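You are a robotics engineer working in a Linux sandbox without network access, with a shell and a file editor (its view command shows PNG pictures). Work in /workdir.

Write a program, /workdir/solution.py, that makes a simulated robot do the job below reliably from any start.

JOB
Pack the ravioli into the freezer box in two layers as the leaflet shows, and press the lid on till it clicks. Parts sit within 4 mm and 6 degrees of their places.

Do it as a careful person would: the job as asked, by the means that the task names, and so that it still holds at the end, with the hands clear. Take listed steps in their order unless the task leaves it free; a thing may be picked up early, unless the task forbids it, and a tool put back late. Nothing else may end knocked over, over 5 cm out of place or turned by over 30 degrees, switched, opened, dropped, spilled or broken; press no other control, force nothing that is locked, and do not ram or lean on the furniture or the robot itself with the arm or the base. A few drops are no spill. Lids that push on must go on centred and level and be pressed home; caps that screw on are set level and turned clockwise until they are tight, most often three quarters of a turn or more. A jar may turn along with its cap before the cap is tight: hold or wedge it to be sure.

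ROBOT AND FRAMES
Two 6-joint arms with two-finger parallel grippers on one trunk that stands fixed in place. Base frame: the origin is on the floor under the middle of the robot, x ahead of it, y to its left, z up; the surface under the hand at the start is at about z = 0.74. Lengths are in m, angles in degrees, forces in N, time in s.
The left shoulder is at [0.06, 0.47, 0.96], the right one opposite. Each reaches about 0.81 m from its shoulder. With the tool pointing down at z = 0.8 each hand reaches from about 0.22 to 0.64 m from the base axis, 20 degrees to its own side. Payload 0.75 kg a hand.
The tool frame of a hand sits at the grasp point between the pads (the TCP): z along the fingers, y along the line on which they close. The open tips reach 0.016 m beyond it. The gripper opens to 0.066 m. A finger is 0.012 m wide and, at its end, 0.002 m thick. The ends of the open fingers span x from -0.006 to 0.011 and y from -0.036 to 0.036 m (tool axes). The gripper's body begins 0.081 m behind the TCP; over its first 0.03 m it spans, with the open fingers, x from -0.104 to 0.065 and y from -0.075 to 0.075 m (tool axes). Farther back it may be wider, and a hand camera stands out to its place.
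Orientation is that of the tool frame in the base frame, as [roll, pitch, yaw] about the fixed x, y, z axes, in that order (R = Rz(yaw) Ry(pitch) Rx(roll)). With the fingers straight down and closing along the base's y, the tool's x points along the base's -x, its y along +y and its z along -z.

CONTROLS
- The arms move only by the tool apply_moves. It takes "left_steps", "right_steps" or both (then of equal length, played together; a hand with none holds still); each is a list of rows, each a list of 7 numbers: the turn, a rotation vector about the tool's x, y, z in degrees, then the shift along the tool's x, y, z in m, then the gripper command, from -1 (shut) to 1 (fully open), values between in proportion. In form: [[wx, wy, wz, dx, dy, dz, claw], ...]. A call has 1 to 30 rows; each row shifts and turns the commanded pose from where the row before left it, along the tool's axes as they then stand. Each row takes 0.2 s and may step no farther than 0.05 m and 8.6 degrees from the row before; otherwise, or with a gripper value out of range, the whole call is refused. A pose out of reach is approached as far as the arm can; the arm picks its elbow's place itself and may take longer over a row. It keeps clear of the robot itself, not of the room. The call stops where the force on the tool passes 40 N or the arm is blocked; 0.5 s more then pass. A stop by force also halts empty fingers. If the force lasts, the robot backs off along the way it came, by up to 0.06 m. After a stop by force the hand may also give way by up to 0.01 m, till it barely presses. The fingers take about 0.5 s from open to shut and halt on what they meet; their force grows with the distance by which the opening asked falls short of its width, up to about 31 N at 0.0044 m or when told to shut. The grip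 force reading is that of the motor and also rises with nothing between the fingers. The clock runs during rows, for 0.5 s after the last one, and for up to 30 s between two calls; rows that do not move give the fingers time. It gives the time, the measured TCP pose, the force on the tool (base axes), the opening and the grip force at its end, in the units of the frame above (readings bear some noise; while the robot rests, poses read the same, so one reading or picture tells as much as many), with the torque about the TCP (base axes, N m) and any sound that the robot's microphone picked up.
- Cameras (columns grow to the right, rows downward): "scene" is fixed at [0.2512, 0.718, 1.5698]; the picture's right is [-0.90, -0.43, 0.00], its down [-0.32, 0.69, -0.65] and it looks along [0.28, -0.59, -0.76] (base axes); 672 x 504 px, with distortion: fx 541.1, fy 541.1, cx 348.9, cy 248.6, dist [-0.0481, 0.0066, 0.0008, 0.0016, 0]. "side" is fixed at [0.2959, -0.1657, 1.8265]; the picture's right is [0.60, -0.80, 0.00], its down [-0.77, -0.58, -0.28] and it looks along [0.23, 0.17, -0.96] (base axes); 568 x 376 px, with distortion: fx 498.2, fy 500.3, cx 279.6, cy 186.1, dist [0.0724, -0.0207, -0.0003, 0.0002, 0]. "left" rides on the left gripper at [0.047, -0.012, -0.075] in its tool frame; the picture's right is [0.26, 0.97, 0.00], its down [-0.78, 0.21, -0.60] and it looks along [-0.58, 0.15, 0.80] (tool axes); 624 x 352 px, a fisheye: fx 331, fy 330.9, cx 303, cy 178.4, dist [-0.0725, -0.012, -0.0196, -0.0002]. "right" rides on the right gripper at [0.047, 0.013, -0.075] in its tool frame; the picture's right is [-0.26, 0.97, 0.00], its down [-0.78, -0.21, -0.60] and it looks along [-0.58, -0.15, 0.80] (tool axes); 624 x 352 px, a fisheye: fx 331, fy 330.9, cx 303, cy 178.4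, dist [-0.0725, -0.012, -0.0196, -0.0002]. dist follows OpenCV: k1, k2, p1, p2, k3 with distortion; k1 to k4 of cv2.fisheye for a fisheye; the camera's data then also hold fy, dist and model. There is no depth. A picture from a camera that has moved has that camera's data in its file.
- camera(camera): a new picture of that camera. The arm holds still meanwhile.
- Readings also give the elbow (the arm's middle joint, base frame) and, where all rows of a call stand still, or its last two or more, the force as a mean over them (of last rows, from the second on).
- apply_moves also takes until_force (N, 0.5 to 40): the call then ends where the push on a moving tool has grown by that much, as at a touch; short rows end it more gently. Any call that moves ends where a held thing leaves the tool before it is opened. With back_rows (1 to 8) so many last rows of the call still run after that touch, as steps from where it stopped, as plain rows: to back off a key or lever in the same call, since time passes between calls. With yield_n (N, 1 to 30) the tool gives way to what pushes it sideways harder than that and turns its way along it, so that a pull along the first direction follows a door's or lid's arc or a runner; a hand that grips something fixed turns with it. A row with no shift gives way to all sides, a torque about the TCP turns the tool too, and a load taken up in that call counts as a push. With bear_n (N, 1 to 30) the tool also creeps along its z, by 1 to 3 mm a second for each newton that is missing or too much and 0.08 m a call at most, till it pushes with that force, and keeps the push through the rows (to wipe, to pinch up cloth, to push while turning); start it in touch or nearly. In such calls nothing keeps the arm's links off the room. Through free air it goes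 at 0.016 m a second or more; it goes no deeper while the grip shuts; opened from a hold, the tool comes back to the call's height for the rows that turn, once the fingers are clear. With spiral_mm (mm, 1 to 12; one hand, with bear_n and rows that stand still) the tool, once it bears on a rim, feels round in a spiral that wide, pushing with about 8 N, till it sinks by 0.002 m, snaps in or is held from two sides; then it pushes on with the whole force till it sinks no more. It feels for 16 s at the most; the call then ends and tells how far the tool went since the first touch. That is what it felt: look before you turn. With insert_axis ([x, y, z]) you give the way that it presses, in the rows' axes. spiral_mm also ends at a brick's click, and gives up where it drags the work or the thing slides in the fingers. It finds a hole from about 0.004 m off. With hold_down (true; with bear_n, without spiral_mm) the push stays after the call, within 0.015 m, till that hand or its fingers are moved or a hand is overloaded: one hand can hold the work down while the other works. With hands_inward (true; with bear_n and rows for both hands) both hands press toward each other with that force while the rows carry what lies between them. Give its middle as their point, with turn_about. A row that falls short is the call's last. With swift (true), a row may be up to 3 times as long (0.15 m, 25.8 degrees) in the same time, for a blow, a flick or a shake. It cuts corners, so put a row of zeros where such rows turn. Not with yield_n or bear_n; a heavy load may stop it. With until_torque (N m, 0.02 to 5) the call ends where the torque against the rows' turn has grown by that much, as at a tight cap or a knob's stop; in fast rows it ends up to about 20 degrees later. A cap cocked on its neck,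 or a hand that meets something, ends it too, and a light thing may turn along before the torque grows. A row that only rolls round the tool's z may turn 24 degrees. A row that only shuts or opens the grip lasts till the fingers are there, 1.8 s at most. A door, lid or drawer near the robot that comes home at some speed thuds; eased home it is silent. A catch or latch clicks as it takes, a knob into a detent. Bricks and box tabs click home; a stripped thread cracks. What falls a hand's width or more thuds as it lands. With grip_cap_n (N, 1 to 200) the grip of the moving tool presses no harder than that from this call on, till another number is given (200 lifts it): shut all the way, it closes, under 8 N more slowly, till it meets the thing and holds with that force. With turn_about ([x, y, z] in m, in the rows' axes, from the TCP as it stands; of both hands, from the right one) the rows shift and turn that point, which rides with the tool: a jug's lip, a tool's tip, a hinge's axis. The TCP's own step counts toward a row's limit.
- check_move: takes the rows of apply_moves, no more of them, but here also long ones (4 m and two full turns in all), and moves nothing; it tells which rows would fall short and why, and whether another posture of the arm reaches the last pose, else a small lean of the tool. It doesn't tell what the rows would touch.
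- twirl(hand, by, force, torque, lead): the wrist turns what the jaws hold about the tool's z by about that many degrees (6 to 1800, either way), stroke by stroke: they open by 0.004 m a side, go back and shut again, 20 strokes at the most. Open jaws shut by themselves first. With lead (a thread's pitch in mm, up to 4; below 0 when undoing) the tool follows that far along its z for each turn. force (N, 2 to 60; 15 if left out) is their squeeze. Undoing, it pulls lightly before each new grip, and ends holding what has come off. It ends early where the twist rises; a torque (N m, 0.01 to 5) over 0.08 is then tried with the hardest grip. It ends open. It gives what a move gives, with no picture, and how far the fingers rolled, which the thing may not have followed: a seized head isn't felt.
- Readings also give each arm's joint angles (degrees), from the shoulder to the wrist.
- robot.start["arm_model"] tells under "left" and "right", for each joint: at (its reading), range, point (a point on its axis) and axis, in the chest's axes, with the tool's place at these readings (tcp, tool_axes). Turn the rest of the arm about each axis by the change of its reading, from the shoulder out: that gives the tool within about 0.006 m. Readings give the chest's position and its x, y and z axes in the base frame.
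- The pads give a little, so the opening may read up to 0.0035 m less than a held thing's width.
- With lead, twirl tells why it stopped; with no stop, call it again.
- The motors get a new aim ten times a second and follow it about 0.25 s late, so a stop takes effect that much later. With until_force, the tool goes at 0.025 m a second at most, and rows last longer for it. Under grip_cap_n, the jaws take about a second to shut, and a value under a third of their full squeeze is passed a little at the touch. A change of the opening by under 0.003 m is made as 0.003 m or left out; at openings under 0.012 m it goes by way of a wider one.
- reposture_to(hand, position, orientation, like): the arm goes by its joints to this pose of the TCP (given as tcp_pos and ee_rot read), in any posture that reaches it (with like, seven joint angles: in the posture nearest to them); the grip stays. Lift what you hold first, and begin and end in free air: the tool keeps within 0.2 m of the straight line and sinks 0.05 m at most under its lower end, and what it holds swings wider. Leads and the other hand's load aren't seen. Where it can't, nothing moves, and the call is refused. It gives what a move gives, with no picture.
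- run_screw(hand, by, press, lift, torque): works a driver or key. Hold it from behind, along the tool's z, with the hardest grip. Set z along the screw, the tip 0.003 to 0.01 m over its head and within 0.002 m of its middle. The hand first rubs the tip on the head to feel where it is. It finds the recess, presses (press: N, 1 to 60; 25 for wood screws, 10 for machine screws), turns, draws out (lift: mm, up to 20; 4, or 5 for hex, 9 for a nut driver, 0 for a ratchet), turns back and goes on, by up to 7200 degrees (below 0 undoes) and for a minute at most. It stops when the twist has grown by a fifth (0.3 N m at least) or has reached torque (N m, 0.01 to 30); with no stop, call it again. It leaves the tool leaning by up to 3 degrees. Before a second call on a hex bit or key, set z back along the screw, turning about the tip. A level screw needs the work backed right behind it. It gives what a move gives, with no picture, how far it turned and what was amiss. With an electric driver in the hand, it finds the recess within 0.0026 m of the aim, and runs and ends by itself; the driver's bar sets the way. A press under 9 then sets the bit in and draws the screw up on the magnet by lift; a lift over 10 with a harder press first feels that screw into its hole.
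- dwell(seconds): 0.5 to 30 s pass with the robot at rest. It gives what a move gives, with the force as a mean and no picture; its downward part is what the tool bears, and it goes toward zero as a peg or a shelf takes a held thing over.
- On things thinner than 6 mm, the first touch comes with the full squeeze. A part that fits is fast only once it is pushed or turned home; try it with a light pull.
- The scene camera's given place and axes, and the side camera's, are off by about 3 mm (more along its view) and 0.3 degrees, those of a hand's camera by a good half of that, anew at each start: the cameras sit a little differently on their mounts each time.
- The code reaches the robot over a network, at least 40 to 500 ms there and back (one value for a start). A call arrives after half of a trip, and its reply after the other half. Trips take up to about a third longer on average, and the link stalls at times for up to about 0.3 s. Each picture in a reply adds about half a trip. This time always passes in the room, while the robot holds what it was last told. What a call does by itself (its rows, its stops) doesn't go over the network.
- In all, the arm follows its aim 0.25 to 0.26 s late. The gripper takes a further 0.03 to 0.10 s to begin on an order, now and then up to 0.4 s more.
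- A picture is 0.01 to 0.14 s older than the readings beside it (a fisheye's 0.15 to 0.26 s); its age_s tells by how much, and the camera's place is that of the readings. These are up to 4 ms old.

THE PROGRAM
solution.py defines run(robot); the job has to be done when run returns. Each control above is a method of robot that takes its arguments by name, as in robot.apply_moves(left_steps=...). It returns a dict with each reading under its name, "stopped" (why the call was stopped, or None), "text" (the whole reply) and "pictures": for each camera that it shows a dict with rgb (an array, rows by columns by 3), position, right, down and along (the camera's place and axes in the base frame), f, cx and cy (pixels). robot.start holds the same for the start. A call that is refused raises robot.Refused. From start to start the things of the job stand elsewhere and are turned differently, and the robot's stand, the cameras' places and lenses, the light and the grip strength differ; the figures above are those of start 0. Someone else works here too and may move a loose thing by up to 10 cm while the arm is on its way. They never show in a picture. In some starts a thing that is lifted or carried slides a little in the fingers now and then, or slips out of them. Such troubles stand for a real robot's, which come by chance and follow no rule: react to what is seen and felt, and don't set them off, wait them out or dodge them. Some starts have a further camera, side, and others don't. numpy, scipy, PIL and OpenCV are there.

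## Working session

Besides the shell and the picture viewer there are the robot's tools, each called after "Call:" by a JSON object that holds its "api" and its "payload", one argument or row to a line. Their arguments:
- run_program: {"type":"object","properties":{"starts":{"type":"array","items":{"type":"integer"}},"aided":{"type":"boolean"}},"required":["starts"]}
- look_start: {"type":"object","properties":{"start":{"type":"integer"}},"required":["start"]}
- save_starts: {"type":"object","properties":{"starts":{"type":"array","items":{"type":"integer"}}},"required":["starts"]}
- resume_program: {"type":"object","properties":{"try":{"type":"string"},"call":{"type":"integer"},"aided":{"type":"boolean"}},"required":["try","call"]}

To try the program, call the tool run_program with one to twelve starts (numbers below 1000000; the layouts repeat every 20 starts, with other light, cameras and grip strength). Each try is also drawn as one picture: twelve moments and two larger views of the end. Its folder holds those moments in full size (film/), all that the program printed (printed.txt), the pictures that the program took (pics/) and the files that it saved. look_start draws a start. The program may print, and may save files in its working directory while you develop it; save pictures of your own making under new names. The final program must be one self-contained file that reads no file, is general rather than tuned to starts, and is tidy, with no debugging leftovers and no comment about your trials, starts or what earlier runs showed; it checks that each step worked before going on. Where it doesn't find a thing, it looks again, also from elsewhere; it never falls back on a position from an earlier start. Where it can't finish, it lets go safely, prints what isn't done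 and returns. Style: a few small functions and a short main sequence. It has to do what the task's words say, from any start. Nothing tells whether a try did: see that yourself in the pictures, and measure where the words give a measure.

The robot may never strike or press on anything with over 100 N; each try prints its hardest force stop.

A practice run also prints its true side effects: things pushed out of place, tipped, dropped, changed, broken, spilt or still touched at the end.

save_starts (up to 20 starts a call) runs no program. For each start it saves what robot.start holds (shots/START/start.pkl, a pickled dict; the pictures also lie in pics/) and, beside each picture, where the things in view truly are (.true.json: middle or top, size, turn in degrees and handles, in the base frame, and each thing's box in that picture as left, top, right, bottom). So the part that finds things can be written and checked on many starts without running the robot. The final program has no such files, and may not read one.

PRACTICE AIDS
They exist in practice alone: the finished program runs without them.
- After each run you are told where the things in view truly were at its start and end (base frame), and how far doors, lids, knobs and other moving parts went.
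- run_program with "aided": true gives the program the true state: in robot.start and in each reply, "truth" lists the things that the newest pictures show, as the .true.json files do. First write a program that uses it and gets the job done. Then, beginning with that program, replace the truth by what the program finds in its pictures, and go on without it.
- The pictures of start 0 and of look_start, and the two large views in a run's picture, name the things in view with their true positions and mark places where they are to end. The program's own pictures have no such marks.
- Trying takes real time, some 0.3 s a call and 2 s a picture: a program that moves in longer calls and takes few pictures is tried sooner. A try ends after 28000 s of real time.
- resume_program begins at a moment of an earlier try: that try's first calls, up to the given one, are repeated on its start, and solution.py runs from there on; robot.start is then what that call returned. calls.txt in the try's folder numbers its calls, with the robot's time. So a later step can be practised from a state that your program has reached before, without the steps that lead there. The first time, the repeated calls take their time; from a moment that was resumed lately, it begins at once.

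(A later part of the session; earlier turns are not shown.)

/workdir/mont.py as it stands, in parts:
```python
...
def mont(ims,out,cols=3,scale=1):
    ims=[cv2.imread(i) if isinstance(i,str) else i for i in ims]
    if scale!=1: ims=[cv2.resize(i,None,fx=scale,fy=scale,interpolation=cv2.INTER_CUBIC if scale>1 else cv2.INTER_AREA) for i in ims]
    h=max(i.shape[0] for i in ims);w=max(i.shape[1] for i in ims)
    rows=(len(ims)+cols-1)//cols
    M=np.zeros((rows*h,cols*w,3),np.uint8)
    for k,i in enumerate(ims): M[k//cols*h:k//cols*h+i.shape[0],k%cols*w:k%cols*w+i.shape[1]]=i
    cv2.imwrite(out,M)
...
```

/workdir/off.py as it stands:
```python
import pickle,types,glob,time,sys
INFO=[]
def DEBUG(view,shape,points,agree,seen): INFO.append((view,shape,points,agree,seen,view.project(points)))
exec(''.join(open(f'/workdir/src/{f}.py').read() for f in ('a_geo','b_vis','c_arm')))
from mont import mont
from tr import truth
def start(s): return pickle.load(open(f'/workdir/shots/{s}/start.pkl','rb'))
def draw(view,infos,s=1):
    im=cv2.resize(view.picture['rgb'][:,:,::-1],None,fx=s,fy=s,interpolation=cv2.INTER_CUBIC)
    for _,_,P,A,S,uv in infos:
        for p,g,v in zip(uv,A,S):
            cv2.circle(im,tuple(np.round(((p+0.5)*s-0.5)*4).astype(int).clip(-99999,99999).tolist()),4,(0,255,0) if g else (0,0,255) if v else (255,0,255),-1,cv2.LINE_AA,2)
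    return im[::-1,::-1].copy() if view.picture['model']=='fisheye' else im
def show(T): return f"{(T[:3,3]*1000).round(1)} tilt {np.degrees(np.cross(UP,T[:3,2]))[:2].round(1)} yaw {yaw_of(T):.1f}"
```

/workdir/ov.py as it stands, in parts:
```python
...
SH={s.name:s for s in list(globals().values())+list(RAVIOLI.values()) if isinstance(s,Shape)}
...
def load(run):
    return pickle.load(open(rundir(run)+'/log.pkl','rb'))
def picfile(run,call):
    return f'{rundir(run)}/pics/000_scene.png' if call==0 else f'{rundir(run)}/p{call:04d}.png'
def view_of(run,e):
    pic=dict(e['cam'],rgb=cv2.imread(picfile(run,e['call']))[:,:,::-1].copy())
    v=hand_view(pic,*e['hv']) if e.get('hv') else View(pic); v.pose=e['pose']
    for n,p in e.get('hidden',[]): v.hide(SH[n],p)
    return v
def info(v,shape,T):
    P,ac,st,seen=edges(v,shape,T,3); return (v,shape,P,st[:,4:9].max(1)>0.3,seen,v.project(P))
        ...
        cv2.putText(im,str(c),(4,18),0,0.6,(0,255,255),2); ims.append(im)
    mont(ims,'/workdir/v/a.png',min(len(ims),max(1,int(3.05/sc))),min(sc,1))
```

Call:
{"api": "run_program", "payload": {
  "starts": [100,101,102,103,104,105,106,107,108,109,110,118],
  "aided": true
}}

```text
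start 100: the program ran to its end; ended at 1048 s after 591 calls; force stops 0; side effects: none; picture: runs/017_start100/film.png
truly, at the start (base frame, m): freezer box middle [0.575, 0.0, 0.779], turned -90.0 degrees; long divider middle [0.4, 0.0, 0.763], turned -90.0 degrees; short divider middle [0.445, 0.078, 0.763], turned -90.0 degrees; short divider middle [0.445, -0.078, 0.763], turned -90.0 degrees; box shelf middle [0.447, -0.26, 0.765], turned -88.0 degrees; orange raviolo middle [0.489, 0.452, 0.757], turned -160.0 degrees; orange raviolo middle [0.544, 0.244, 0.761], turned 120.0 degrees; orange raviolo middle [0.735, 0.334, 0.749], turned -34.0 degrees; orange raviolo middle [0.629, 0.168, 0.761], turned -177.0 degrees; orange raviolo middle [0.524, 0.355, 0.761], turned -66.0 degrees; orange raviolo middle [0.605, 0.321, 0.761], turned 90.0 degrees; green raviolo middle [0.382, 0.254, 0.761], turned 86.0 degrees; pink raviolo middle [0.516, 0.16, 0.761], turned -31.0 degrees; green raviolo middle [0.65, 0.248, 0.761], turned -51.0 degrees; green raviolo middle [0.388, 0.178, 0.761], turned -20.0 degrees; pink raviolo middle [0.378, 0.366, 0.761], turned 53.0 degrees
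truly, at the end (base frame, m): freezer box middle [0.594, -0.3, 0.779], turned -91.0 degrees; long divider middle [0.594, -0.3, 0.767], turned -91.0 degrees; short divider middle [0.594, -0.269, 0.767], turned 179.0 degrees; short divider middle [0.593, -0.331, 0.767], turned 179.0 degrees; box shelf middle [0.593, -0.298, 0.805], turned 89.0 degrees; orange raviolo middle [0.555, -0.306, 0.765], turned -82.0 degrees; orange raviolo middle [0.633, -0.239, 0.765], turned 120.0 degrees; orange raviolo middle [0.625, -0.302, 0.765], turned -81.0 degrees; orange raviolo middle [0.558, -0.243, 0.765], turned 175.0 degrees; orange raviolo middle [0.565, -0.357, 0.765], turned -6.0 degrees; orange raviolo middle [0.624, -0.362, 0.765], turned 33.0 degrees; green raviolo middle [0.382, 0.254, 0.761], turned 86.0 degrees; pink raviolo middle [0.516, 0.16, 0.761], turned -31.0 degrees; green raviolo middle [0.65, 0.248, 0.761], turned -51.0 degrees; green raviolo middle [0.388, 0.178, 0.761], turned -20.0 degrees; pink raviolo middle [0.378, 0.366, 0.761], turned 54.0 degrees
[105] the short divider does not go down
[335] the orange raviolo is off its place
[408] the orange raviolo is off its place
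[442] the shelf is off its place
[470] the shelf does not go down
[487] the shelf does not go down
[502] the shelf does not go down
[521] the shelf is off its place
[551] the shelf does not go down
[568] the shelf does not go down
[579] the shelf does not go down
[591] Not done: shelf, green raviolo, green raviolo, pink raviolo, pink raviolo, green raviolo, green raviolo, lid
[591] END clock 1048.4

start 101: the program ran to its end; ended at 844 s after 517 calls; force stops 5, the hardest at 48 N; side effects: none; picture: runs/017_start101/film.png
truly, at the start (base frame, m): freezer box middle [0.526, -0.02, 0.779], turned 21.0 degrees; long divider middle [0.345, 0.003, 0.763], turned -90.0 degrees; short divider middle [0.39, 0.081, 0.763], turned -90.0 degrees; short divider middle [0.389, -0.075, 0.763], turned -90.0 degrees; box shelf middle [0.391, -0.257, 0.765], turned -88.0 degrees; orange raviolo middle [0.51, 0.399, 0.761], turned -1.0 degrees; orange raviolo middle [0.358, 0.395, 0.761], turned -35.0 degrees; orange raviolo middle [0.676, 0.429, 0.749], turned -26.0 degrees; orange raviolo middle [0.579, 0.17, 0.761], turned 118.0 degrees; orange raviolo middle [0.398, 0.263, 0.761], turned 140.0 degrees; orange raviolo middle [0.578, 0.367, 0.761], turned 5.0 degrees; green raviolo middle [0.295, 0.254, 0.756], turned 89.0 degrees; pink raviolo middle [0.469, 0.177, 0.761], turned 28.0 degrees; green raviolo middle [0.596, 0.25, 0.761], turned -51.0 degrees; green raviolo middle [0.331, 0.148, 0.761], turned 110.0 degrees; pink raviolo middle [0.505, 0.274, 0.761], turned -133.0 degrees
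truly, at the end (base frame, m): freezer box middle [0.545, -0.281, 0.779], turned 89.0 degrees; long divider middle [0.544, -0.281, 0.767], turned -91.0 degrees; short divider middle [0.545, -0.25, 0.767], turned 179.0 degrees; box shelf middle [0.544, -0.281, 0.791], turned -91.0 degrees; orange raviolo middle [0.513, -0.221, 0.765], turned -62.0 degrees; orange raviolo middle [0.576, -0.285, 0.765], turned -69.0 degrees; orange raviolo middle [0.578, -0.221, 0.765], turned 131.0 degrees; orange raviolo middle [0.512, -0.283, 0.765], turned 128.0 degrees; orange raviolo middle [0.512, -0.346, 0.765], turned 27.0 degrees; green raviolo middle [0.294, 0.254, 0.756], turned 89.0 degrees; pink raviolo middle [0.469, 0.177, 0.761], turned 28.0 degrees; green raviolo middle [0.596, 0.25, 0.761], turned -51.0 degrees; green raviolo middle [0.331, 0.148, 0.761], turned 110.0 degrees; pink raviolo middle [0.505, 0.274, 0.761], turned -133.0 degrees; green raviolo middle [0.552, 0.494, 0.749], turned -96.0 degrees; freezer box lid middle [0.457, -0.548, 0.754], turned -180.0 degrees
[107] the short divider is not where it was
[404] the shelf is off its place
[418] the shelf was not gripped
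[434] the shelf was not found
[451]    !! call 451 stopped: stopped in row 1 (right hand): the force on the tool passed its limit at 40 N (the readings are from after the stop); the commande
[451] the right arm met something
[466]    !! call 466 stopped: stopped in row 1 (right hand): the force on the tool passed its limit at 45 N (the readings are from after the stop); the commande
[466] the right arm met something
[481]    !! call 481 stopped: stopped in row 1 (right hand): the force on the tool passed its limit at 48 N (the readings are from after the stop); the commande
[481] the right arm met something
[496]    !! call 496 stopped: stopped in row 1 (right hand): the force on the tool passed its limit at 47 N (the readings are from after the stop); the commande
[496] the right arm met something
[511]    !! call 511 stopped: stopped in row 1 (right hand): the force on the tool passed its limit at 42 N (the readings are from after the stop); the commande
[511] the right arm met something
[517] Not done: shelf, green raviolo, green raviolo, pink raviolo, pink raviolo, green raviolo, green raviolo, lid
[517] END clock 843.9

start 102: the program ran to its end; ended at 292 s after 188 calls; force stops 0; side effects: none; picture: runs/017_start102/film.png
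truly, at the start (base frame, m): freezer box middle [0.438, -0.049, 0.779], turned 87.0 degrees; long divider middle [0.293, -0.041, 0.763], turned -90.0 degrees; short divider middle [0.338, 0.037, 0.763], turned -90.0 degrees; short divider middle [0.337, -0.119, 0.763], turned -90.0 degrees; box shelf middle [0.338, -0.301, 0.765], turned -88.0 degrees; orange raviolo middle [0.284, 0.29, 0.761], turned -52.0 degrees; orange raviolo middle [0.396, 0.219, 0.761], turned -78.0 degrees; orange raviolo middle [0.498, 0.381, 0.761], turned -103.0 degrees; orange raviolo middle [0.543, 0.128, 0.761], turned -29.0 degrees; orange raviolo middle [0.468, 0.282, 0.761], turned -66.0 degrees; orange raviolo middle [0.542, 0.278, 0.761], turned -29.0 degrees; green raviolo middle [0.388, 0.289, 0.761], turned 13.0 degrees; pink raviolo middle [0.298, 0.147, 0.761], turned 87.0 degrees; green raviolo middle [0.544, 0.206, 0.761], turned -51.0 degrees; green raviolo middle [0.469, 0.153, 0.761], turned 94.0 degrees; pink raviolo middle [0.343, 0.409, 0.757], turned -31.0 degrees
truly, at the end (base frame, m): freezer box middle [0.532, -0.332, 0.779], turned 96.0 degrees; long divider middle [0.293, -0.041, 0.763], turned -90.0 degrees; short divider middle [0.529, -0.303, 0.767], turned -84.0 degrees; short divider middle [0.34, -0.116, 0.768], turned -91.0 degrees; box shelf middle [0.338, -0.301, 0.765], turned -88.0 degrees; orange raviolo middle [0.284, 0.29, 0.761], turned -52.0 degrees; orange raviolo middle [0.396, 0.219, 0.761], turned -78.0 degrees; orange raviolo middle [0.498, 0.381, 0.761], turned -103.0 degrees; orange raviolo middle [0.543, 0.128, 0.761], turned -29.0 degrees; orange raviolo middle [0.468, 0.282, 0.761], turned -66.0 degrees; orange raviolo middle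 [0.542, 0.279, 0.761], turned -29.0 degrees; green raviolo middle [0.388, 0.289, 0.761], turned 13.0 degrees; pink raviolo middle [0.299, 0.147, 0.761], turned 87.0 degrees; green raviolo middle [0.544, 0.206, 0.761], turned -51.0 degrees; green raviolo middle [0.469, 0.153, 0.761], turned 94.0 degrees; pink raviolo middle [0.343, 0.41, 0.757], turned -31.0 degrees
[79] the short divider does not go down
[93] the short divider does not go down
[106] the short divider does not go down
[120] the short divider does not go down
[134] the short divider does not go down
[150] the short divider does not go down
[164] the short divider does not go down
[177] the short divider does not go down
[188] Not done: short divider, short divider, orange raviolo, orange raviolo, orange raviolo, orange raviolo, orange raviolo, orange raviolo, shelf, green raviolo, green raviolo, pink raviolo, pink raviolo, green raviolo, green raviolo, lid
[188] END clock 292.3

start 103: the program ran to its end; ended at 863 s after 511 calls; force stops 0; side effects: none; picture: runs/017_start103/film.png
truly, at the start (base frame, m): freezer box middle [0.526, -0.173, 0.779], turned 63.0 degrees; long divider middle [0.35, -0.15, 0.763], turned -90.0 degrees; short divider middle [0.395, -0.072, 0.763], turned -90.0 degrees; short divider middle [0.395, -0.228, 0.763], turned -90.0 degrees; box shelf middle [0.397, -0.41, 0.765], turned -88.0 degrees; orange raviolo middle [0.364, 0.3, 0.757], turned 172.0 degrees; orange raviolo middle [0.303, -0.03, 0.757], turned 105.0 degrees; orange raviolo middle [0.527, 0.274, 0.761], turned -10.0 degrees; orange raviolo middle [0.559, 0.018, 0.761], turned 84.0 degrees; orange raviolo middle [0.445, 0.304, 0.756], turned -118.0 degrees; orange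 raviolo middle [0.66, 0.214, 0.749], turned -173.0 degrees; green raviolo middle [0.319, 0.188, 0.761], turned 17.0 degrees; pink raviolo middle [0.446, 0.019, 0.761], turned -26.0 degrees; green raviolo middle [0.616, 0.086, 0.761], turned -109.0 degrees; green raviolo middle [0.348, 0.057, 0.761], turned -13.0 degrees; pink raviolo middle [0.447, 0.184, 0.761], turned -178.0 degrees
truly, at the end (base frame, m): freezer box middle [0.542, -0.433, 0.779], turned 88.0 degrees; long divider middle [0.541, -0.433, 0.767], turned -92.0 degrees; short divider middle [0.542, -0.402, 0.767], turned 178.0 degrees; short divider middle [0.541, -0.464, 0.767], turned 178.0 degrees; box shelf middle [0.542, -0.432, 0.791], turned -92.0 degrees; orange raviolo middle [0.51, -0.37, 0.765], turned -157.0 degrees; orange raviolo middle [0.571, -0.498, 0.765], turned 53.0 degrees; orange raviolo middle [0.506, -0.497, 0.765], turned -91.0 degrees; orange raviolo middle [0.573, -0.436, 0.765], turned 88.0 degrees; orange raviolo middle [0.574, -0.372, 0.765], turned -58.0 degrees; orange raviolo middle [0.511, -0.434, 0.765], turned 161.0 degrees; green raviolo middle [0.319, 0.188, 0.761], turned 17.0 degrees; pink raviolo middle [0.446, 0.019, 0.761], turned -26.0 degrees; green raviolo middle [0.616, 0.086, 0.761], turned -109.0 degrees; green raviolo middle [0.348, 0.057, 0.761], turned -13.0 degrees; pink raviolo middle [0.447, 0.184, 0.761], turned -178.0 degrees
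[169] the orange raviolo is not where it was
[388] the shelf is off its place
[402] the shelf was not gripped
[418] the shelf was not found
[434] the shelf was not gripped
[457] the shelf was not gripped
[471] the shelf was not gripped
[488] the shelf was not gripped
[505] the shelf was not gripped
[511] Not done: shelf, green raviolo, green raviolo, pink raviolo, pink raviolo, green raviolo, green raviolo, lid
[511] END clock 863.2

start 104: the program ran to its end; ended at 963 s after 554 calls; force stops 0; side effects: none; picture: runs/017_start104/film.png
truly, at the start (base frame, m): freezer box middle [0.525, -0.05, 0.779], turned -90.0 degrees; long divider middle [0.35, -0.05, 0.763], turned -90.0 degrees; short divider middle [0.395, 0.028, 0.763], turned -90.0 degrees; short divider middle [0.395, -0.128, 0.763], turned -90.0 degrees; box shelf middle [0.355, -0.302, 0.765], turned -96.0 degrees; orange raviolo middle [0.366, 0.397, 0.758], turned -66.0 degrees; orange raviolo middle [0.352, 0.224, 0.761], turned -7.0 degrees; orange raviolo middle [0.536, 0.384, 0.761], turned 26.0 degrees; orange raviolo middle [0.6, 0.121, 0.761], turned -29.0 degrees; orange raviolo middle [0.369, 0.292, 0.761], turned 82.0 degrees; orange raviolo middle [0.627, 0.355, 0.761], turned 79.0 degrees; green raviolo middle [0.513, 0.267, 0.761], turned -178.0 degrees; pink raviolo middle [0.382, 0.149, 0.761], turned 136.0 degrees; green raviolo middle [0.6, 0.198, 0.761], turned -51.0 degrees; green raviolo middle [0.483, 0.105, 0.761], turned 59.0 degrees; pink raviolo middle [0.442, 0.264, 0.761], turned 60.0 degrees
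truly, at the end (base frame, m): freezer box middle [0.55, -0.341, 0.779], turned -88.0 degrees; long divider middle [0.55, -0.34, 0.767], turned -88.0 degrees; short divider middle [0.549, -0.31, 0.767], turned 2.0 degrees; short divider middle [0.551, -0.372, 0.767], turned -178.0 degrees; box shelf middle [0.549, -0.34, 0.791], turned -88.0 degrees; orange raviolo middle [0.58, -0.277, 0.765], turned 3.0 degrees; orange raviolo middle [0.515, -0.279, 0.765], turned -27.0 degrees; orange raviolo middle [0.581, -0.341, 0.765], turned 58.0 degrees; orange raviolo middle [0.584, -0.404, 0.765], turned -92.0 degrees; orange raviolo middle [0.518, -0.343, 0.765], turned 51.0 degrees; orange raviolo middle [0.52, -0.409, 0.765], turned 80.0 degrees; green raviolo middle [0.513, 0.267, 0.761], turned -178.0 degrees; pink raviolo middle [0.382, 0.149, 0.761], turned 136.0 degrees; green raviolo middle [0.6, 0.198, 0.761], turned -51.0 degrees; green raviolo middle [0.483, 0.105, 0.761], turned 59.0 degrees; pink raviolo middle [0.442, 0.264, 0.761], turned 60.0 degrees
[125]    !! call 125 stopped: stopped in row 7 (left hand): the held thing left the tool; the commanded pose is now the measured one
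[125] the orange raviolo slipped out of the fingers
[371]    !! call 371 stopped: stopped in row 5 (right hand): the held thing left the tool; the commanded pose is now the measured one
[371] the orange raviolo slipped out of the fingers
[421] the shelf is off its place
[452] the shelf is off its place
[466] the shelf was not gripped
[482] the shelf was not found
[502] the shelf was not gripped
[520] the shelf was not gripped
[533] the shelf is not where it was
[548] the shelf is not where it was
[554] Not done: shelf, green raviolo, green raviolo, pink raviolo, pink raviolo, green raviolo, green raviolo, lid
[554] END clock 962.7

start 105: the program ran to its end; ended at 303 s after 187 calls; force stops 0; side effects: none; picture: runs/017_start105/film.png
truly, at the start (base frame, m): freezer box middle [0.459, -0.087, 0.779], turned 78.0 degrees; long divider middle [0.3, -0.05, 0.763], turned -90.0 degrees; short divider middle [0.345, 0.028, 0.763], turned -90.0 degrees; short divider middle [0.345, -0.128, 0.763], turned -90.0 degrees; box shelf middle [0.347, -0.31, 0.765], turned -88.0 degrees; orange raviolo middle [0.283, 0.308, 0.761], turned 160.0 degrees; orange raviolo middle [0.392, 0.311, 0.761], turned 13.0 degrees; orange raviolo middle [0.56, 0.423, 0.749], turned 121.0 degrees; orange raviolo middle [0.557, 0.093, 0.761], turned 72.0 degrees; orange raviolo middle [0.474, 0.274, 0.761], turned -66.0 degrees; orange raviolo middle [0.632, 0.221, 0.749], turned 7.0 degrees; green raviolo middle [0.315, 0.22, 0.761], turned -134.0 degrees; pink raviolo middle [0.396, 0.119, 0.761], turned -26.0 degrees; green raviolo middle [0.55, 0.198, 0.761], turned -51.0 degrees; green raviolo middle [0.285, 0.104, 0.761], turned -23.0 degrees; pink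 raviolo middle [0.462, 0.385, 0.761], turned 143.0 degrees
truly, at the end (base frame, m): freezer box middle [0.527, -0.35, 0.779], turned 96.0 degrees; long divider middle [0.3, -0.05, 0.763], turned -90.0 degrees; short divider middle [0.523, -0.32, 0.767], turned -85.0 degrees; short divider middle [0.346, -0.126, 0.763], turned -90.0 degrees; box shelf middle [0.343, -0.397, 0.765], turned -93.0 degrees; orange raviolo middle [0.283, 0.308, 0.761], turned 160.0 degrees; orange raviolo middle [0.392, 0.311, 0.761], turned 13.0 degrees; orange raviolo middle [0.56, 0.423, 0.749], turned 121.0 degrees; orange raviolo middle [0.557, 0.093, 0.761], turned 72.0 degrees; orange raviolo middle [0.474, 0.274, 0.761], turned -66.0 degrees; orange raviolo middle [0.632, 0.221, 0.749], turned 7.0 degrees; green raviolo middle [0.315, 0.22, 0.761], turned -134.0 degrees; pink raviolo middle [0.396, 0.119, 0.761], turned -26.0 degrees; green raviolo middle [0.55, 0.198, 0.761], turned -51.0 degrees; green raviolo middle [0.285, 0.104, 0.761], turned -23.0 degrees; pink raviolo middle [0.462, 0.385, 0.761], turned 143.0 degrees
[75] the short divider does not go down
[88] the short divider does not go down
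[106] the short divider does not go down
[121] the short divider does not go down
[135] the short divider does not go down
[149] the short divider does not go down
[162] the short divider does not go down
[176] the short divider does not go down
[187] Not done: short divider, short divider, orange raviolo, orange raviolo, orange raviolo, orange raviolo, orange raviolo, orange raviolo, shelf, green raviolo, green raviolo, pink raviolo, pink raviolo, green raviolo, green raviolo, lid
[187] END clock 303.2

start 106: the program ran to its end; ended at 720 s after 433 calls; force stops 0; side effects: none; picture: runs/017_start106/film.png
truly, at the start (base frame, m): freezer box middle [0.462, -0.011, 0.779], turned -135.0 degrees; long divider middle [0.288, 0.01, 0.763], turned -90.0 degrees; short divider middle [0.334, 0.088, 0.763], turned -90.0 degrees; short divider middle [0.333, -0.068, 0.763], turned -90.0 degrees; box shelf middle [0.334, -0.25, 0.765], turned -88.0 degrees; orange raviolo middle [0.387, 0.333, 0.761], turned 0.0 degrees; orange raviolo middle [0.462, 0.252, 0.761], turned 101.0 degrees; orange raviolo middle [0.623, 0.442, 0.749], turned 101.0 degrees; orange raviolo middle [0.552, 0.15, 0.761], turned -77.0 degrees; orange raviolo middle [0.428, 0.409, 0.761], turned -54.0 degrees; orange raviolo middle [0.633, 0.336, 0.749], turned 65.0 degrees; green raviolo middle [0.303, 0.411, 0.761], turned 163.0 degrees; pink raviolo middle [0.278, 0.146, 0.761], turned 107.0 degrees; green raviolo middle [0.54, 0.256, 0.761], turned -51.0 degrees; green raviolo middle [0.463, 0.18, 0.761], turned -18.0 degrees; pink raviolo middle [0.316, 0.222, 0.761], turned -83.0 degrees
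truly, at the end (base frame, m): freezer box middle [0.489, -0.293, 0.779], turned -93.0 degrees; long divider middle [0.489, -0.293, 0.767], turned -92.0 degrees; short divider middle [0.49, -0.262, 0.767], turned 177.0 degrees; short divider middle [0.488, -0.324, 0.767], turned 178.0 degrees; box shelf middle [0.49, -0.292, 0.791], turned -93.0 degrees; orange raviolo middle [0.52, -0.356, 0.765], turned -38.0 degrees; orange raviolo middle [0.523, -0.232, 0.765], turned 84.0 degrees; orange raviolo middle [0.458, -0.293, 0.765], turned 46.0 degrees; orange raviolo middle [0.46, -0.229, 0.765], turned -136.0 degrees; orange raviolo middle [0.455, -0.354, 0.765], turned -1.0 degrees; orange raviolo middle [0.523, -0.296, 0.765], turned 23.0 degrees; green raviolo middle [0.303, 0.411, 0.761], turned 163.0 degrees; pink raviolo middle [0.278, 0.146, 0.761], turned 107.0 degrees; green raviolo middle [0.54, 0.256, 0.761], turned -51.0 degrees; green raviolo middle [0.463, 0.18, 0.761], turned -18.0 degrees; pink raviolo middle [0.316, 0.222, 0.761], turned -83.0 degrees
[378] the shelf is off its place
[385] the shelf is not where it was
[392] the shelf is not where it was
[399] the shelf is not where it was
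[406] the shelf is not where it was
[413] the shelf is not where it was
[420] the shelf is not where it was
[427] the shelf is not where it was
[433] Not done: shelf, green raviolo, green raviolo, pink raviolo, pink raviolo, green raviolo, green raviolo, lid
[433] END clock 720.2

start 107: the program ran to its end; ended at 315 s after 157 calls; force stops 0; side effects: none; picture: runs/017_start107/film.png
truly, at the start (base frame, m): freezer box middle [0.47, -0.093, 0.779], turned -90.0 degrees; long divider middle [0.295, -0.095, 0.763], turned -90.0 degrees; short divider middle [0.34, -0.016, 0.763], turned -90.0 degrees; short divider middle [0.341, -0.172, 0.763], turned -90.0 degrees; box shelf middle [0.345, -0.354, 0.765], turned -88.0 degrees; orange raviolo middle [0.412, 0.226, 0.761], turned 102.0 degrees; orange raviolo middle [0.39, 0.152, 0.761], turned -50.0 degrees; orange raviolo middle [0.621, 0.297, 0.749], turned -77.0 degrees; orange raviolo middle [0.56, 0.069, 0.761], turned 75.0 degrees; orange raviolo middle [0.317, 0.312, 0.761], turned 6.0 degrees; orange raviolo middle [0.642, 0.188, 0.749], turned -73.0 degrees; green raviolo middle [0.466, 0.151, 0.761], turned -9.0 degrees; pink raviolo middle [0.39, 0.075, 0.761], turned -26.0 degrees; green raviolo middle [0.543, 0.155, 0.761], turned -50.0 degrees; green raviolo middle [0.467, 0.078, 0.761], turned -17.0 degrees; pink raviolo middle [0.34, 0.23, 0.761], turned -117.0 degrees
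truly, at the end (base frame, m): freezer box middle [0.499, -0.389, 0.779], turned -90.0 degrees; long divider middle [0.295, -0.095, 0.763], turned -90.0 degrees; short divider middle [0.34, -0.016, 0.763], turned -90.0 degrees; short divider middle [0.498, -0.418, 0.767], turned -90.0 degrees; box shelf middle [0.345, -0.354, 0.765], turned -88.0 degrees; orange raviolo middle [0.412, 0.226, 0.761], turned 102.0 degrees; orange raviolo middle [0.39, 0.152, 0.761], turned -50.0 degrees; orange raviolo middle [0.621, 0.297, 0.749], turned -77.0 degrees; orange raviolo middle [0.56, 0.069, 0.761], turned 75.0 degrees; orange raviolo middle [0.317, 0.312, 0.761], turned 6.0 degrees; orange raviolo middle [0.642, 0.188, 0.749], turned -73.0 degrees; green raviolo middle [0.466, 0.151, 0.761], turned -9.0 degrees; pink raviolo middle [0.39, 0.075, 0.761], turned -26.0 degrees; green raviolo middle [0.543, 0.155, 0.761], turned -50.0 degrees; green raviolo middle [0.467, 0.078, 0.761], turned -17.0 degrees; pink raviolo middle [0.34, 0.23, 0.761], turned -117.0 degrees
[60] the long divider is not where it was
[73] the long divider was not found
[86] the long divider was not found
[99] the long divider was not found
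[112] the long divider was not found
[125] the long divider was not found
[138] the long divider was not found
[151] the long divider was not found
[157] Not done: long divider, short divider, short divider, orange raviolo, orange raviolo, orange raviolo, orange raviolo, orange raviolo, orange raviolo, shelf, green raviolo, green raviolo, pink raviolo, pink raviolo, green raviolo, green raviolo, lid
[157] END clock 315.1

start 108: the program ran to its end; ended at 310 s after 170 calls; force stops 0; side effects: none; picture: runs/017_start108/film.png
truly, at the start (base frame, m): freezer box middle [0.475, -0.081, 0.779], turned 22.0 degrees; long divider middle [0.3, -0.05, 0.763], turned -90.0 degrees; short divider middle [0.345, 0.028, 0.763], turned -90.0 degrees; short divider middle [0.345, -0.128, 0.763], turned -90.0 degrees; box shelf middle [0.347, -0.31, 0.765], turned -88.0 degrees; orange raviolo middle [0.4, 0.215, 0.761], turned -53.0 degrees; orange raviolo middle [0.303, 0.198, 0.761], turned -109.0 degrees; orange raviolo middle [0.49, 0.447, 0.749], turned 1.0 degrees; orange raviolo middle [0.301, 0.124, 0.761], turned 100.0 degrees; orange raviolo middle [0.28, 0.273, 0.761], turned -166.0 degrees; orange raviolo middle [0.513, 0.317, 0.761], turned -132.0 degrees; green raviolo middle [0.473, 0.195, 0.761], turned -9.0 degrees; pink raviolo middle [0.396, 0.119, 0.761], turned -26.0 degrees; green raviolo middle [0.615, 0.204, 0.749], turned 18.0 degrees; green raviolo middle [0.473, 0.121, 0.761], turned -17.0 degrees; pink raviolo middle [0.39, 0.385, 0.761], turned 59.0 degrees
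truly, at the end (base frame, m): freezer box middle [0.511, -0.352, 0.779], turned 88.0 degrees; long divider middle [0.3, -0.05, 0.763], turned -90.0 degrees; short divider middle [0.345, 0.03, 0.763], turned -90.0 degrees; short divider middle [0.345, -0.128, 0.763], turned -90.0 degrees; box shelf middle [0.347, -0.31, 0.765], turned -88.0 degrees; orange raviolo middle [0.4, 0.215, 0.761], turned -53.0 degrees; orange raviolo middle [0.303, 0.198, 0.761], turned -108.0 degrees; orange raviolo middle [0.49, 0.447, 0.749], turned 1.0 degrees; orange raviolo middle [0.301, 0.124, 0.761], turned 100.0 degrees; orange raviolo middle [0.28, 0.273, 0.761], turned -166.0 degrees; orange raviolo middle [0.513, 0.317, 0.761], turned -132.0 degrees; green raviolo middle [0.473, 0.195, 0.761], turned -9.0 degrees; pink raviolo middle [0.396, 0.119, 0.761], turned -26.0 degrees; green raviolo middle [0.615, 0.204, 0.749], turned 18.0 degrees; green raviolo middle [0.473, 0.121, 0.761], turned -17.0 degrees; pink raviolo middle [0.39, 0.385, 0.761], turned 59.0 degrees
[56] the long divider does not go down
[70] the long divider does not go down
[84] the long divider does not go down
[98] the long divider does not go down
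[115] the long divider does not go down
[129] the long divider does not go down
[146] the long divider does not go down
[159] the long divider does not go down
[170] Not done: long divider, short divider, short divider, orange raviolo, orange raviolo, orange raviolo, orange raviolo, orange raviolo, orange raviolo, shelf, green raviolo, green raviolo, pink raviolo, pink raviolo, green raviolo, green raviolo, lid
[170] END clock 309.8

start 109: the program ran to its end; ended at 343 s after 166 calls; force stops 0; side effects: none; picture: runs/017_start109/film.png
truly, at the start (base frame, m): freezer box middle [0.525, 0.0, 0.779], turned -90.0 degrees; long divider middle [0.35, 0.0, 0.763], turned -90.0 degrees; short divider middle [0.395, 0.078, 0.763], turned -90.0 degrees; short divider middle [0.395, -0.078, 0.763], turned -90.0 degrees; box shelf middle [0.397, -0.26, 0.765], turned -88.0 degrees; orange raviolo middle [0.451, 0.395, 0.761], turned 85.0 degrees; orange raviolo middle [0.306, 0.146, 0.757], turned -97.0 degrees; orange raviolo middle [0.585, 0.473, 0.749], turned -13.0 degrees; orange raviolo middle [0.599, 0.145, 0.761], turned 9.0 degrees; orange raviolo middle [0.435, 0.26, 0.761], turned 143.0 degrees; orange raviolo middle [0.681, 0.263, 0.749], turned 152.0 degrees; green raviolo middle [0.356, 0.219, 0.761], turned 149.0 degrees; pink raviolo middle [0.446, 0.169, 0.761], turned -26.0 degrees; green raviolo middle [0.6, 0.248, 0.761], turned -51.0 degrees; green raviolo middle [0.523, 0.171, 0.761], turned -17.0 degrees; pink raviolo middle [0.341, 0.357, 0.761], turned -117.0 degrees
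truly, at the end (base frame, m): freezer box middle [0.553, -0.296, 0.779], turned -90.0 degrees; long divider middle [0.554, -0.296, 0.767], turned -91.0 degrees; short divider middle [0.395, 0.077, 0.763], turned -90.0 degrees; short divider middle [0.554, -0.327, 0.767], turned 180.0 degrees; box shelf middle [0.397, -0.26, 0.765], turned -88.0 degrees; orange raviolo middle [0.451, 0.395, 0.761], turned 85.0 degrees; orange raviolo middle [0.306, 0.146, 0.757], turned -97.0 degrees; orange raviolo middle [0.585, 0.473, 0.749], turned -13.0 degrees; orange raviolo middle [0.599, 0.145, 0.761], turned 9.0 degrees; orange raviolo middle [0.435, 0.26, 0.761], turned 143.0 degrees; orange raviolo middle [0.681, 0.263, 0.749], turned 152.0 degrees; green raviolo middle [0.356, 0.219, 0.761], turned 150.0 degrees; pink raviolo middle [0.446, 0.169, 0.761], turned -26.0 degrees; green raviolo middle [0.6, 0.248, 0.761], turned -51.0 degrees; green raviolo middle [0.523, 0.171, 0.761], turned -17.0 degrees; pink raviolo middle [0.341, 0.357, 0.761], turned -117.0 degrees
[98] the box is out of reach
[106] the box is out of reach
[114] the box is out of reach
[122] the box is out of reach
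[130] the box is out of reach
[138] the box is out of reach
[146] the box is out of reach
[154] the box is out of reach
[166] Not done: short divider, orange raviolo, orange raviolo, orange raviolo, orange raviolo, orange raviolo, orange raviolo, shelf, green raviolo, green raviolo, pink raviolo, pink raviolo, green raviolo, green raviolo, lid
[166] END clock 342.9

start 110: the program ran to its end; ended at 905 s after 519 calls; force stops 2, the hardest at 40 N; side effects: none; picture: runs/017_start110/film.png
truly, at the start (base frame, m): freezer box middle [0.544, 0.046, 0.779], turned -94.0 degrees; long divider middle [0.391, 0.063, 0.763], turned -91.0 degrees; short divider middle [0.436, 0.141, 0.763], turned -91.0 degrees; short divider middle [0.435, -0.015, 0.763], turned -91.0 degrees; box shelf middle [0.435, -0.197, 0.765], turned -89.0 degrees; orange raviolo middle [0.371, 0.363, 0.761], turned -103.0 degrees; orange raviolo middle [0.387, 0.434, 0.761], turned -162.0 degrees; orange raviolo middle [0.581, 0.419, 0.761], turned -4.0 degrees; orange raviolo middle [0.642, 0.231, 0.761], turned -30.0 degrees; orange raviolo middle [0.446, 0.29, 0.761], turned -24.0 degrees; orange raviolo middle [0.734, 0.502, 0.749], turned 45.0 degrees; green raviolo middle [0.562, 0.347, 0.761], turned -93.0 degrees; pink raviolo middle [0.379, 0.208, 0.761], turned -77.0 degrees; green raviolo middle [0.643, 0.309, 0.761], turned -51.0 degrees; green raviolo middle [0.566, 0.233, 0.761], turned -18.0 degrees; pink raviolo middle [0.464, 0.487, 0.761], turned -115.0 degrees
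truly, at the end (base frame, m): freezer box middle [0.587, -0.247, 0.779], turned -91.0 degrees; short divider middle [0.588, -0.216, 0.767], turned 179.0 degrees; short divider middle [0.586, -0.279, 0.767], turned 179.0 degrees; box shelf middle [0.586, -0.248, 0.791], turned -91.0 degrees; orange raviolo middle [0.554, -0.187, 0.765], turned -130.0 degrees; orange raviolo middle [0.618, -0.309, 0.765], turned -92.0 degrees; orange raviolo middle [0.62, -0.185, 0.765], turned -116.0 degrees; orange raviolo middle [0.621, -0.246, 0.765], turned -55.0 degrees; orange raviolo middle [0.552, -0.308, 0.765], turned 121.0 degrees; green raviolo middle [0.562, 0.347, 0.761], turned -93.0 degrees; pink raviolo middle [0.379, 0.208, 0.761], turned -77.0 degrees; green raviolo middle [0.643, 0.309, 0.761], turned -51.0 degrees; green raviolo middle [0.566, 0.233, 0.761], turned -18.0 degrees; pink raviolo middle [0.464, 0.487, 0.761], turned -115.0 degrees; green raviolo middle [0.722, 0.417, 0.749], turned -31.0 degrees; freezer box lid middle [0.53, -0.489, 0.754], turned -2.0 degrees
[122] the short divider is not where it was
[420] the shelf is off its place
[428] the shelf is out of reach
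[437] the shelf is out of reach
[445] the shelf is not where it was
[469] the shelf was not gripped
[489] the shelf was not gripped
[490]    !! call 490 stopped: stopped in row 1 (right hand): the force on the tool passed its limit at 40 N (the readings are from after the stop); the commande
[490] the right arm met something
[513]    !! call 513 stopped: stopped in row 1 (right hand): the force on the tool passed its limit at 40 N (the readings are from after the stop); the commande
[513] the shelf was not gripped
[519] Not done: shelf, green raviolo, green raviolo, pink raviolo, pink raviolo, green raviolo, green raviolo, lid
[519] END clock 905.4

start 118: the program ran to its end; ended at 1235 s after 567 calls; force stops 0; side effects: none; picture: runs/017_start118/film.png
truly, at the start (base frame, m): freezer box middle [0.503, 0.071, 0.779], turned -98.0 degrees; long divider middle [0.35, 0.05, 0.763], turned -90.0 degrees; short divider middle [0.395, 0.128, 0.763], turned -90.0 degrees; short divider middle [0.395, -0.028, 0.763], turned -90.0 degrees; box shelf middle [0.397, -0.21, 0.765], turned -88.0 degrees; orange raviolo middle [0.35, 0.443, 0.761], turned 90.0 degrees; orange raviolo middle [0.484, 0.499, 0.757], turned 106.0 degrees; orange raviolo middle [0.594, 0.542, 0.749], turned 7.0 degrees; orange raviolo middle [0.566, 0.228, 0.761], turned -178.0 degrees; orange raviolo middle [0.301, 0.314, 0.756], turned 78.0 degrees; orange raviolo middle [0.673, 0.506, 0.749], turned -163.0 degrees; green raviolo middle [0.521, 0.314, 0.761], turned 112.0 degrees; pink raviolo middle [0.494, 0.22, 0.761], turned -166.0 degrees; green raviolo middle [0.62, 0.309, 0.761], turned 126.0 degrees; green raviolo middle [0.346, 0.201, 0.761], turned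 0.0 degrees; pink raviolo middle [0.418, 0.478, 0.761], turned -4.0 degrees
truly, at the end (base frame, m): freezer box middle [0.57, -0.256, 0.779], turned -93.0 degrees; long divider middle [0.57, -0.255, 0.767], turned -93.0 degrees; short divider middle [0.571, -0.224, 0.767], turned 177.0 degrees; short divider middle [0.568, -0.286, 0.767], turned 177.0 degrees; box shelf middle [0.569, -0.255, 0.791], turned 87.0 degrees; orange raviolo middle [0.602, -0.258, 0.765], turned 61.0 degrees; orange raviolo middle [0.533, -0.259, 0.765], turned -22.0 degrees; orange raviolo middle [0.608, -0.192, 0.765], turned -174.0 degrees; orange raviolo middle [0.541, -0.191, 0.765], turned 28.0 degrees; orange raviolo middle [0.528, -0.324, 0.765], turned -98.0 degrees; green raviolo middle [0.521, 0.314, 0.761], turned 112.0 degrees; pink raviolo middle [0.494, 0.22, 0.761], turned -166.0 degrees; green raviolo middle [0.62, 0.309, 0.761], turned 126.0 degrees; green raviolo middle [0.346, 0.201, 0.761], turned 0.0 degrees; pink raviolo middle [0.418, 0.478, 0.761], turned -4.0 degrees; green raviolo middle [0.696, 0.41, 0.749], turned -38.0 degrees
[109] the short divider is not where it was
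[344] the orange raviolo is off its place
[414] the shelf does not go down
[433] the shelf is off its place
[461] the shelf does not go down
[480] the shelf is off its place
[508] the shelf does not go down
[524] the shelf does not go down
[540] the shelf does not go down
[556] the shelf does not go down
[567] Not done: shelf, green raviolo, green raviolo, pink raviolo, pink raviolo, green raviolo, green raviolo, lid
[567] END clock 1235.1
```

```bash
cd /workdir; for s in 100 101 102 103 104 105 106 107 108 109 110 118; do echo "== $s"; grep "spot#.* long" runs/017_start$s/dev.txt | head -3 | cut -c1-200; done
```

```text
== 100
   spot#31 long divider  [407.    2.3 752. ] t[-0. -0.] y90.0 [1.0] inn[-1.4 -1.5 -0. ] TRUE [400   0 763] y-90 t0
   spot#34 long divider  [407.4   2.4 751.9] t[-0.  0.] y90.2 [0.83] inn[-0.2 -0.1 -0.1] TRUE [400   0 763] y-90 t0
   spot#36 long divider  [407.4   2.5 751.9] t[-0.   0.1] y90.2 [0.47, 0.42, 0.41, 0.36, 0.26, 0.26, 0.22, 0.2, 0.13, 0.31] inn[-0.2  0.1 -0.1] TRUE [400   0 763] y-90 t0
== 101
   spot#32 long divider  [350.9  -3.3 752. ] t[-0. -0.] y88.2 [1.0] inn[ 5.4 -0.9 -0.1] TRUE [345   3 763] y-90 t0
   spot#34 long divider  [350.8  -3.3 751.9] t[-0. -0.] y88.0 [0.87] inn[ 0.1 -0.1 -0.1] TRUE [345   3 763] y-90 t0
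   spot#36 long divider  [350.7  -3.4 751.9] t[-0. -0.] y88.0 [0.86] inn[ 0.1 -0.1 -0.1] TRUE [345   3 763] y-90 t0
== 102
   spot#33 long divider  [341.2   7.1 752. ] t[ 0. -0.] y89.8 [0.55, 0.55, 0.55, 0.79, 0.8, 0.42, 0.41, 0.76, 0.77, 0.4] inn[44.9 47.5  0. ] TRUE [293 -41 763] y-90 t0
   spot#35 long divider  [341.   7. 752.] t[-0. -0.] y89.6 [0.88] inn[ 0.1 -0.1 -0.2] TRUE [293 -41 763] y-90 t0
   spot#37 long divider  [340.7   6.9 751.9] t[-0. -0.] y89.6 [0.55, 0.54, 0.54, 0.49, 0.49, 0.47, 0.44, 0.37, 0.36, 0.28] inn[-0.3 -0.1 -0.2] TRUE [293 -41 763] y-90 t0
== 103
   spot#31 long divider  [ 357.  -149.8  752. ] t[ 0. -0.] y90.4 [1.0] inn[12.9  1.5  0. ] TRUE [ 350 -150  763] y-90 t0
   spot#33 long divider  [ 357.1 -150.   751.9] t[-0. -0.] y90.1 [0.76] inn[ 0.5 -0.1 -0.2] TRUE [ 350 -150  763] y-90 t0
   spot#35 long divider  [ 356.9 -150.1  751.9] t[-0. -0.] y90.0 [0.86] inn[-0.1 -0.  -0.1] TRUE [ 350 -150  763] y-90 t0
== 104
   spot#32 long divider  [351.2 -50.4 752. ] t[-0. -0.] y89.5 [1.0] inn[ 4.9  0.4 -0. ] TRUE [350 -50 763] y-90 t0
   spot#34 long divider  [352.4 -50.4 751.8] t[-0. -0.] y89.1 [0.82] inn[ 1.1 -0.2 -0.2] TRUE [350 -50 763] y-90 t0
   spot#36 long divider  [352.3 -50.5 751.8] t[-0. -0.] y89.1 [0.69, 0.69, 0.69, 0.66, 0.56, 0.64, 0.5, 0.45, 0.42, 0.31] inn[-0.  -0.1 -0.1] TRUE [350 -50 763] y-90 t0
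== 105
   spot#31 long divider  [350.3 -91.5 752. ] t[ 0. -0.] y90.5 [0.73, 0.74, 0.74, 0.82, 0.77, 0.82, 0.55, 0.76, 0.59, 0.47] inn[ 48.5 -41.3  -0. ] TRUE [300 -50 763] y-90 t0
   spot#33 long divider  [348.3   4.6 752. ] t[ 0. -0.] y90.5 [0.62, 0.59, 0.81, 0.75, 0.85, 0.66, 0.58, 0.58, 0.53, 0.4] inn[-1.5 95.7 -0.1] TRUE [300 -50 763] y-90 t0
   spot#35 long divider  [347.6   4.2 751.9] t[ 0. -0.] y90.9 [0.87] inn[-0.8 -0.1 -0.1] TRUE [300 -50 763] y-90 t0
== 106
   spot#32 long divider  [289.6   8.  752. ] t[-0. -0.] y89.6 [0.9] inn[ 5.1  0.8 -0. ] TRUE [288  10 763] y-90 t0
   spot#34 long divider  [290.3   7.9 751.9] t[-0. -0.] y88.9 [0.69, 0.69, 0.7, 0.6, 0.66, 0.6, 0.47, 0.36, 0.51] inn[ 1.  -0.2 -0.1] TRUE [288  10 763] y-90 t0
   spot#36 long divider  [290.1   7.9 751.8] t[-0.  -0.1] y88.8 [0.5, 0.51, 0.49, 0.45, 0.36, 0.33, 0.32, 0.26, 0.3, 0.35] inn[-0.1 -0.  -0.2] TRUE [288  10 763] y-90 t0
== 107
   spot#33 long divider  [ 336.6 -140.   752. ] t[ 0. -0.] y90.6 [0.6, 0.61, 0.61, 0.82, 0.77, 0.81, 0.78, 0.41, 0.5, 0.43] inn[ 39.  -46.8   0. ] TRUE [295 -95 763] y-90 t0
   spot#35 long divider  [ 336.6 -140.3  751.9] t[ 0. -0.] y90.7 [0.74] inn[ 0.2 -0.2 -0.2] TRUE [295 -95 763] y-90 t0
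   spot#37 long divider  [ 336.3 -140.4  751.9] t[ 0.  -0.1] y90.7 [0.64, 0.65, 0.76, 0.77, 0.73, 0.66, 0.62, 0.6, 0.44, 0.45] inn[-0.3 -0.  -0.2] TRUE [295 -95 763] y-90 t0
== 108
   spot#34 long divider  [343.6 -95.7 752. ] t[ 0. -0.] y89.9 [0.57, 0.57, 0.57, 0.82, 0.76, 0.76, 0.81, 0.44, 0.4, 0.39] inn[ 42.4 -33.4   0. ] TRUE [300 -50 763] y-90 t0
   spot#36 long divider  [343.9 -96.2 751.9] t[ 0. -0.] y89.9 [0.72] inn[ 0.4 -0.2 -0.2] TRUE [300 -50 763] y-90 t0
   spot#38 long divider  [343.6 -16.6 751.9] t[ 0. -0.] y89.7 [0.56, 0.53, 0.69, 0.75, 0.62, 0.54, 0.46, 0.44, 0.33, 0.44] inn[ 0.2 79.3 -0. ] TRUE [300 -50 763] y-90 t0
== 109
   spot#32 long divider  [347.2   4.5 752. ] t[-0. -0.] y90.0 [1.0] inn[-8.2 -1.2 -0. ] TRUE [350   0 763] y-90 t0
   spot#34 long divider  [346.9   4.3 751.9] t[-0. -0.] y90.0 [0.89] inn[-0.  -0.1 -0.1] TRUE [350   0 763] y-90 t0
   spot#36 long divider  [346.6   4.  751.9] t[-0. -0.] y89.9 [0.83] inn[-0.1 -0.  -0.2] TRUE [350   0 763] y-90 t0
== 110
   spot#35 long divider  [391.7  68.4 752. ] t[-0. -0.] y89.8 [1.0] inn[-5.2  8.1 -0. ] TRUE [391  63 763] y-91 t0
   spot#37 long divider  [391.4  67.9 752. ] t[ 0. -0.] y90.0 [0.84] inn[-1.2  0.2  0.1] TRUE [391  63 763] y-91 t0
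   spot#39 long divider  [391.3  67.9 752. ] t[ 0. -0.] y90.0 [0.88] inn[-0.1  0.  -0. ] TRUE [391  63 763] y-91 t0
== 118
   spot#32 long divider  [338.9  55.2 752. ] t[-0. -0.] y90.8 [0.98] inn[-12.6   8.7  -0. ] TRUE [350  50 763] y-90 t0
   spot#34 long divider  [338.5  54.9 751.9] t[-0. -0.] y90.6 [0.87] inn[ 0.2 -0.1 -0.1] TRUE [350  50 763] y-90 t0
   spot#36 long divider  [338.2  54.7 751.9] t[-0. -0.] y90.5 [0.7, 0.71, 0.69, 0.64, 0.67, 0.61, 0.5, 0.51, 0.43, 0.42] inn[-0.1 -0.1 -0.1] TRUE [350  50 763] y-90 t0
```

```bash
cd /workdir; cat > ov2.py <<'E'
"""ov2.py RUN:call RUN:call ... [xS]: overlays from several runs"""
from ov import *
sc=float(([a[1:] for a in sys.argv[1:] if a.startswith('x')] or [1])[0]); ims=[]; cache={}
for a in [a for a in sys.argv[1:] if ':' in a]:
    run,cs=a.split(':'); L=cache.setdefault(run,None) or load(run); cache[run]=L
    for c in map(int,cs.split(',')):
        E=[e for e in L if e['call']==c]
        if not E: im=cv2.imread(picfile(run,c)); im=im[::-1,::-1].copy() if im.shape[0]==352 else im; im=cv2.resize(im,None,fx=max(sc,1),fy=max(sc,1))
        else:
            best={}
            for e in E:
                key=e['shape']
                if key not in best or (e.get('chosen',0),e['sc'])>(best[key].get('chosen',0),best[key]['sc']): best[key]=e
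            im=draw(view_of(run,E[-1]),[info(view_of(run,e),SH[e['shape']],e['T']) for e in best.values()],max(sc,1))
        cv2.putText(im,f'{run[-3:]}:{c}',(4,18),0,0.6,(0,255,255),2); ims.append(im)
mont(ims,'/workdir/v/a.png',min(len(ims),max(1,int(3.05/sc))),min(sc,1))
E
python3 ov2.py 017_start102:33,35 017_start105:31 017_start107:33 017_start108:34 017_start106:32
```

```text
(no output)
```

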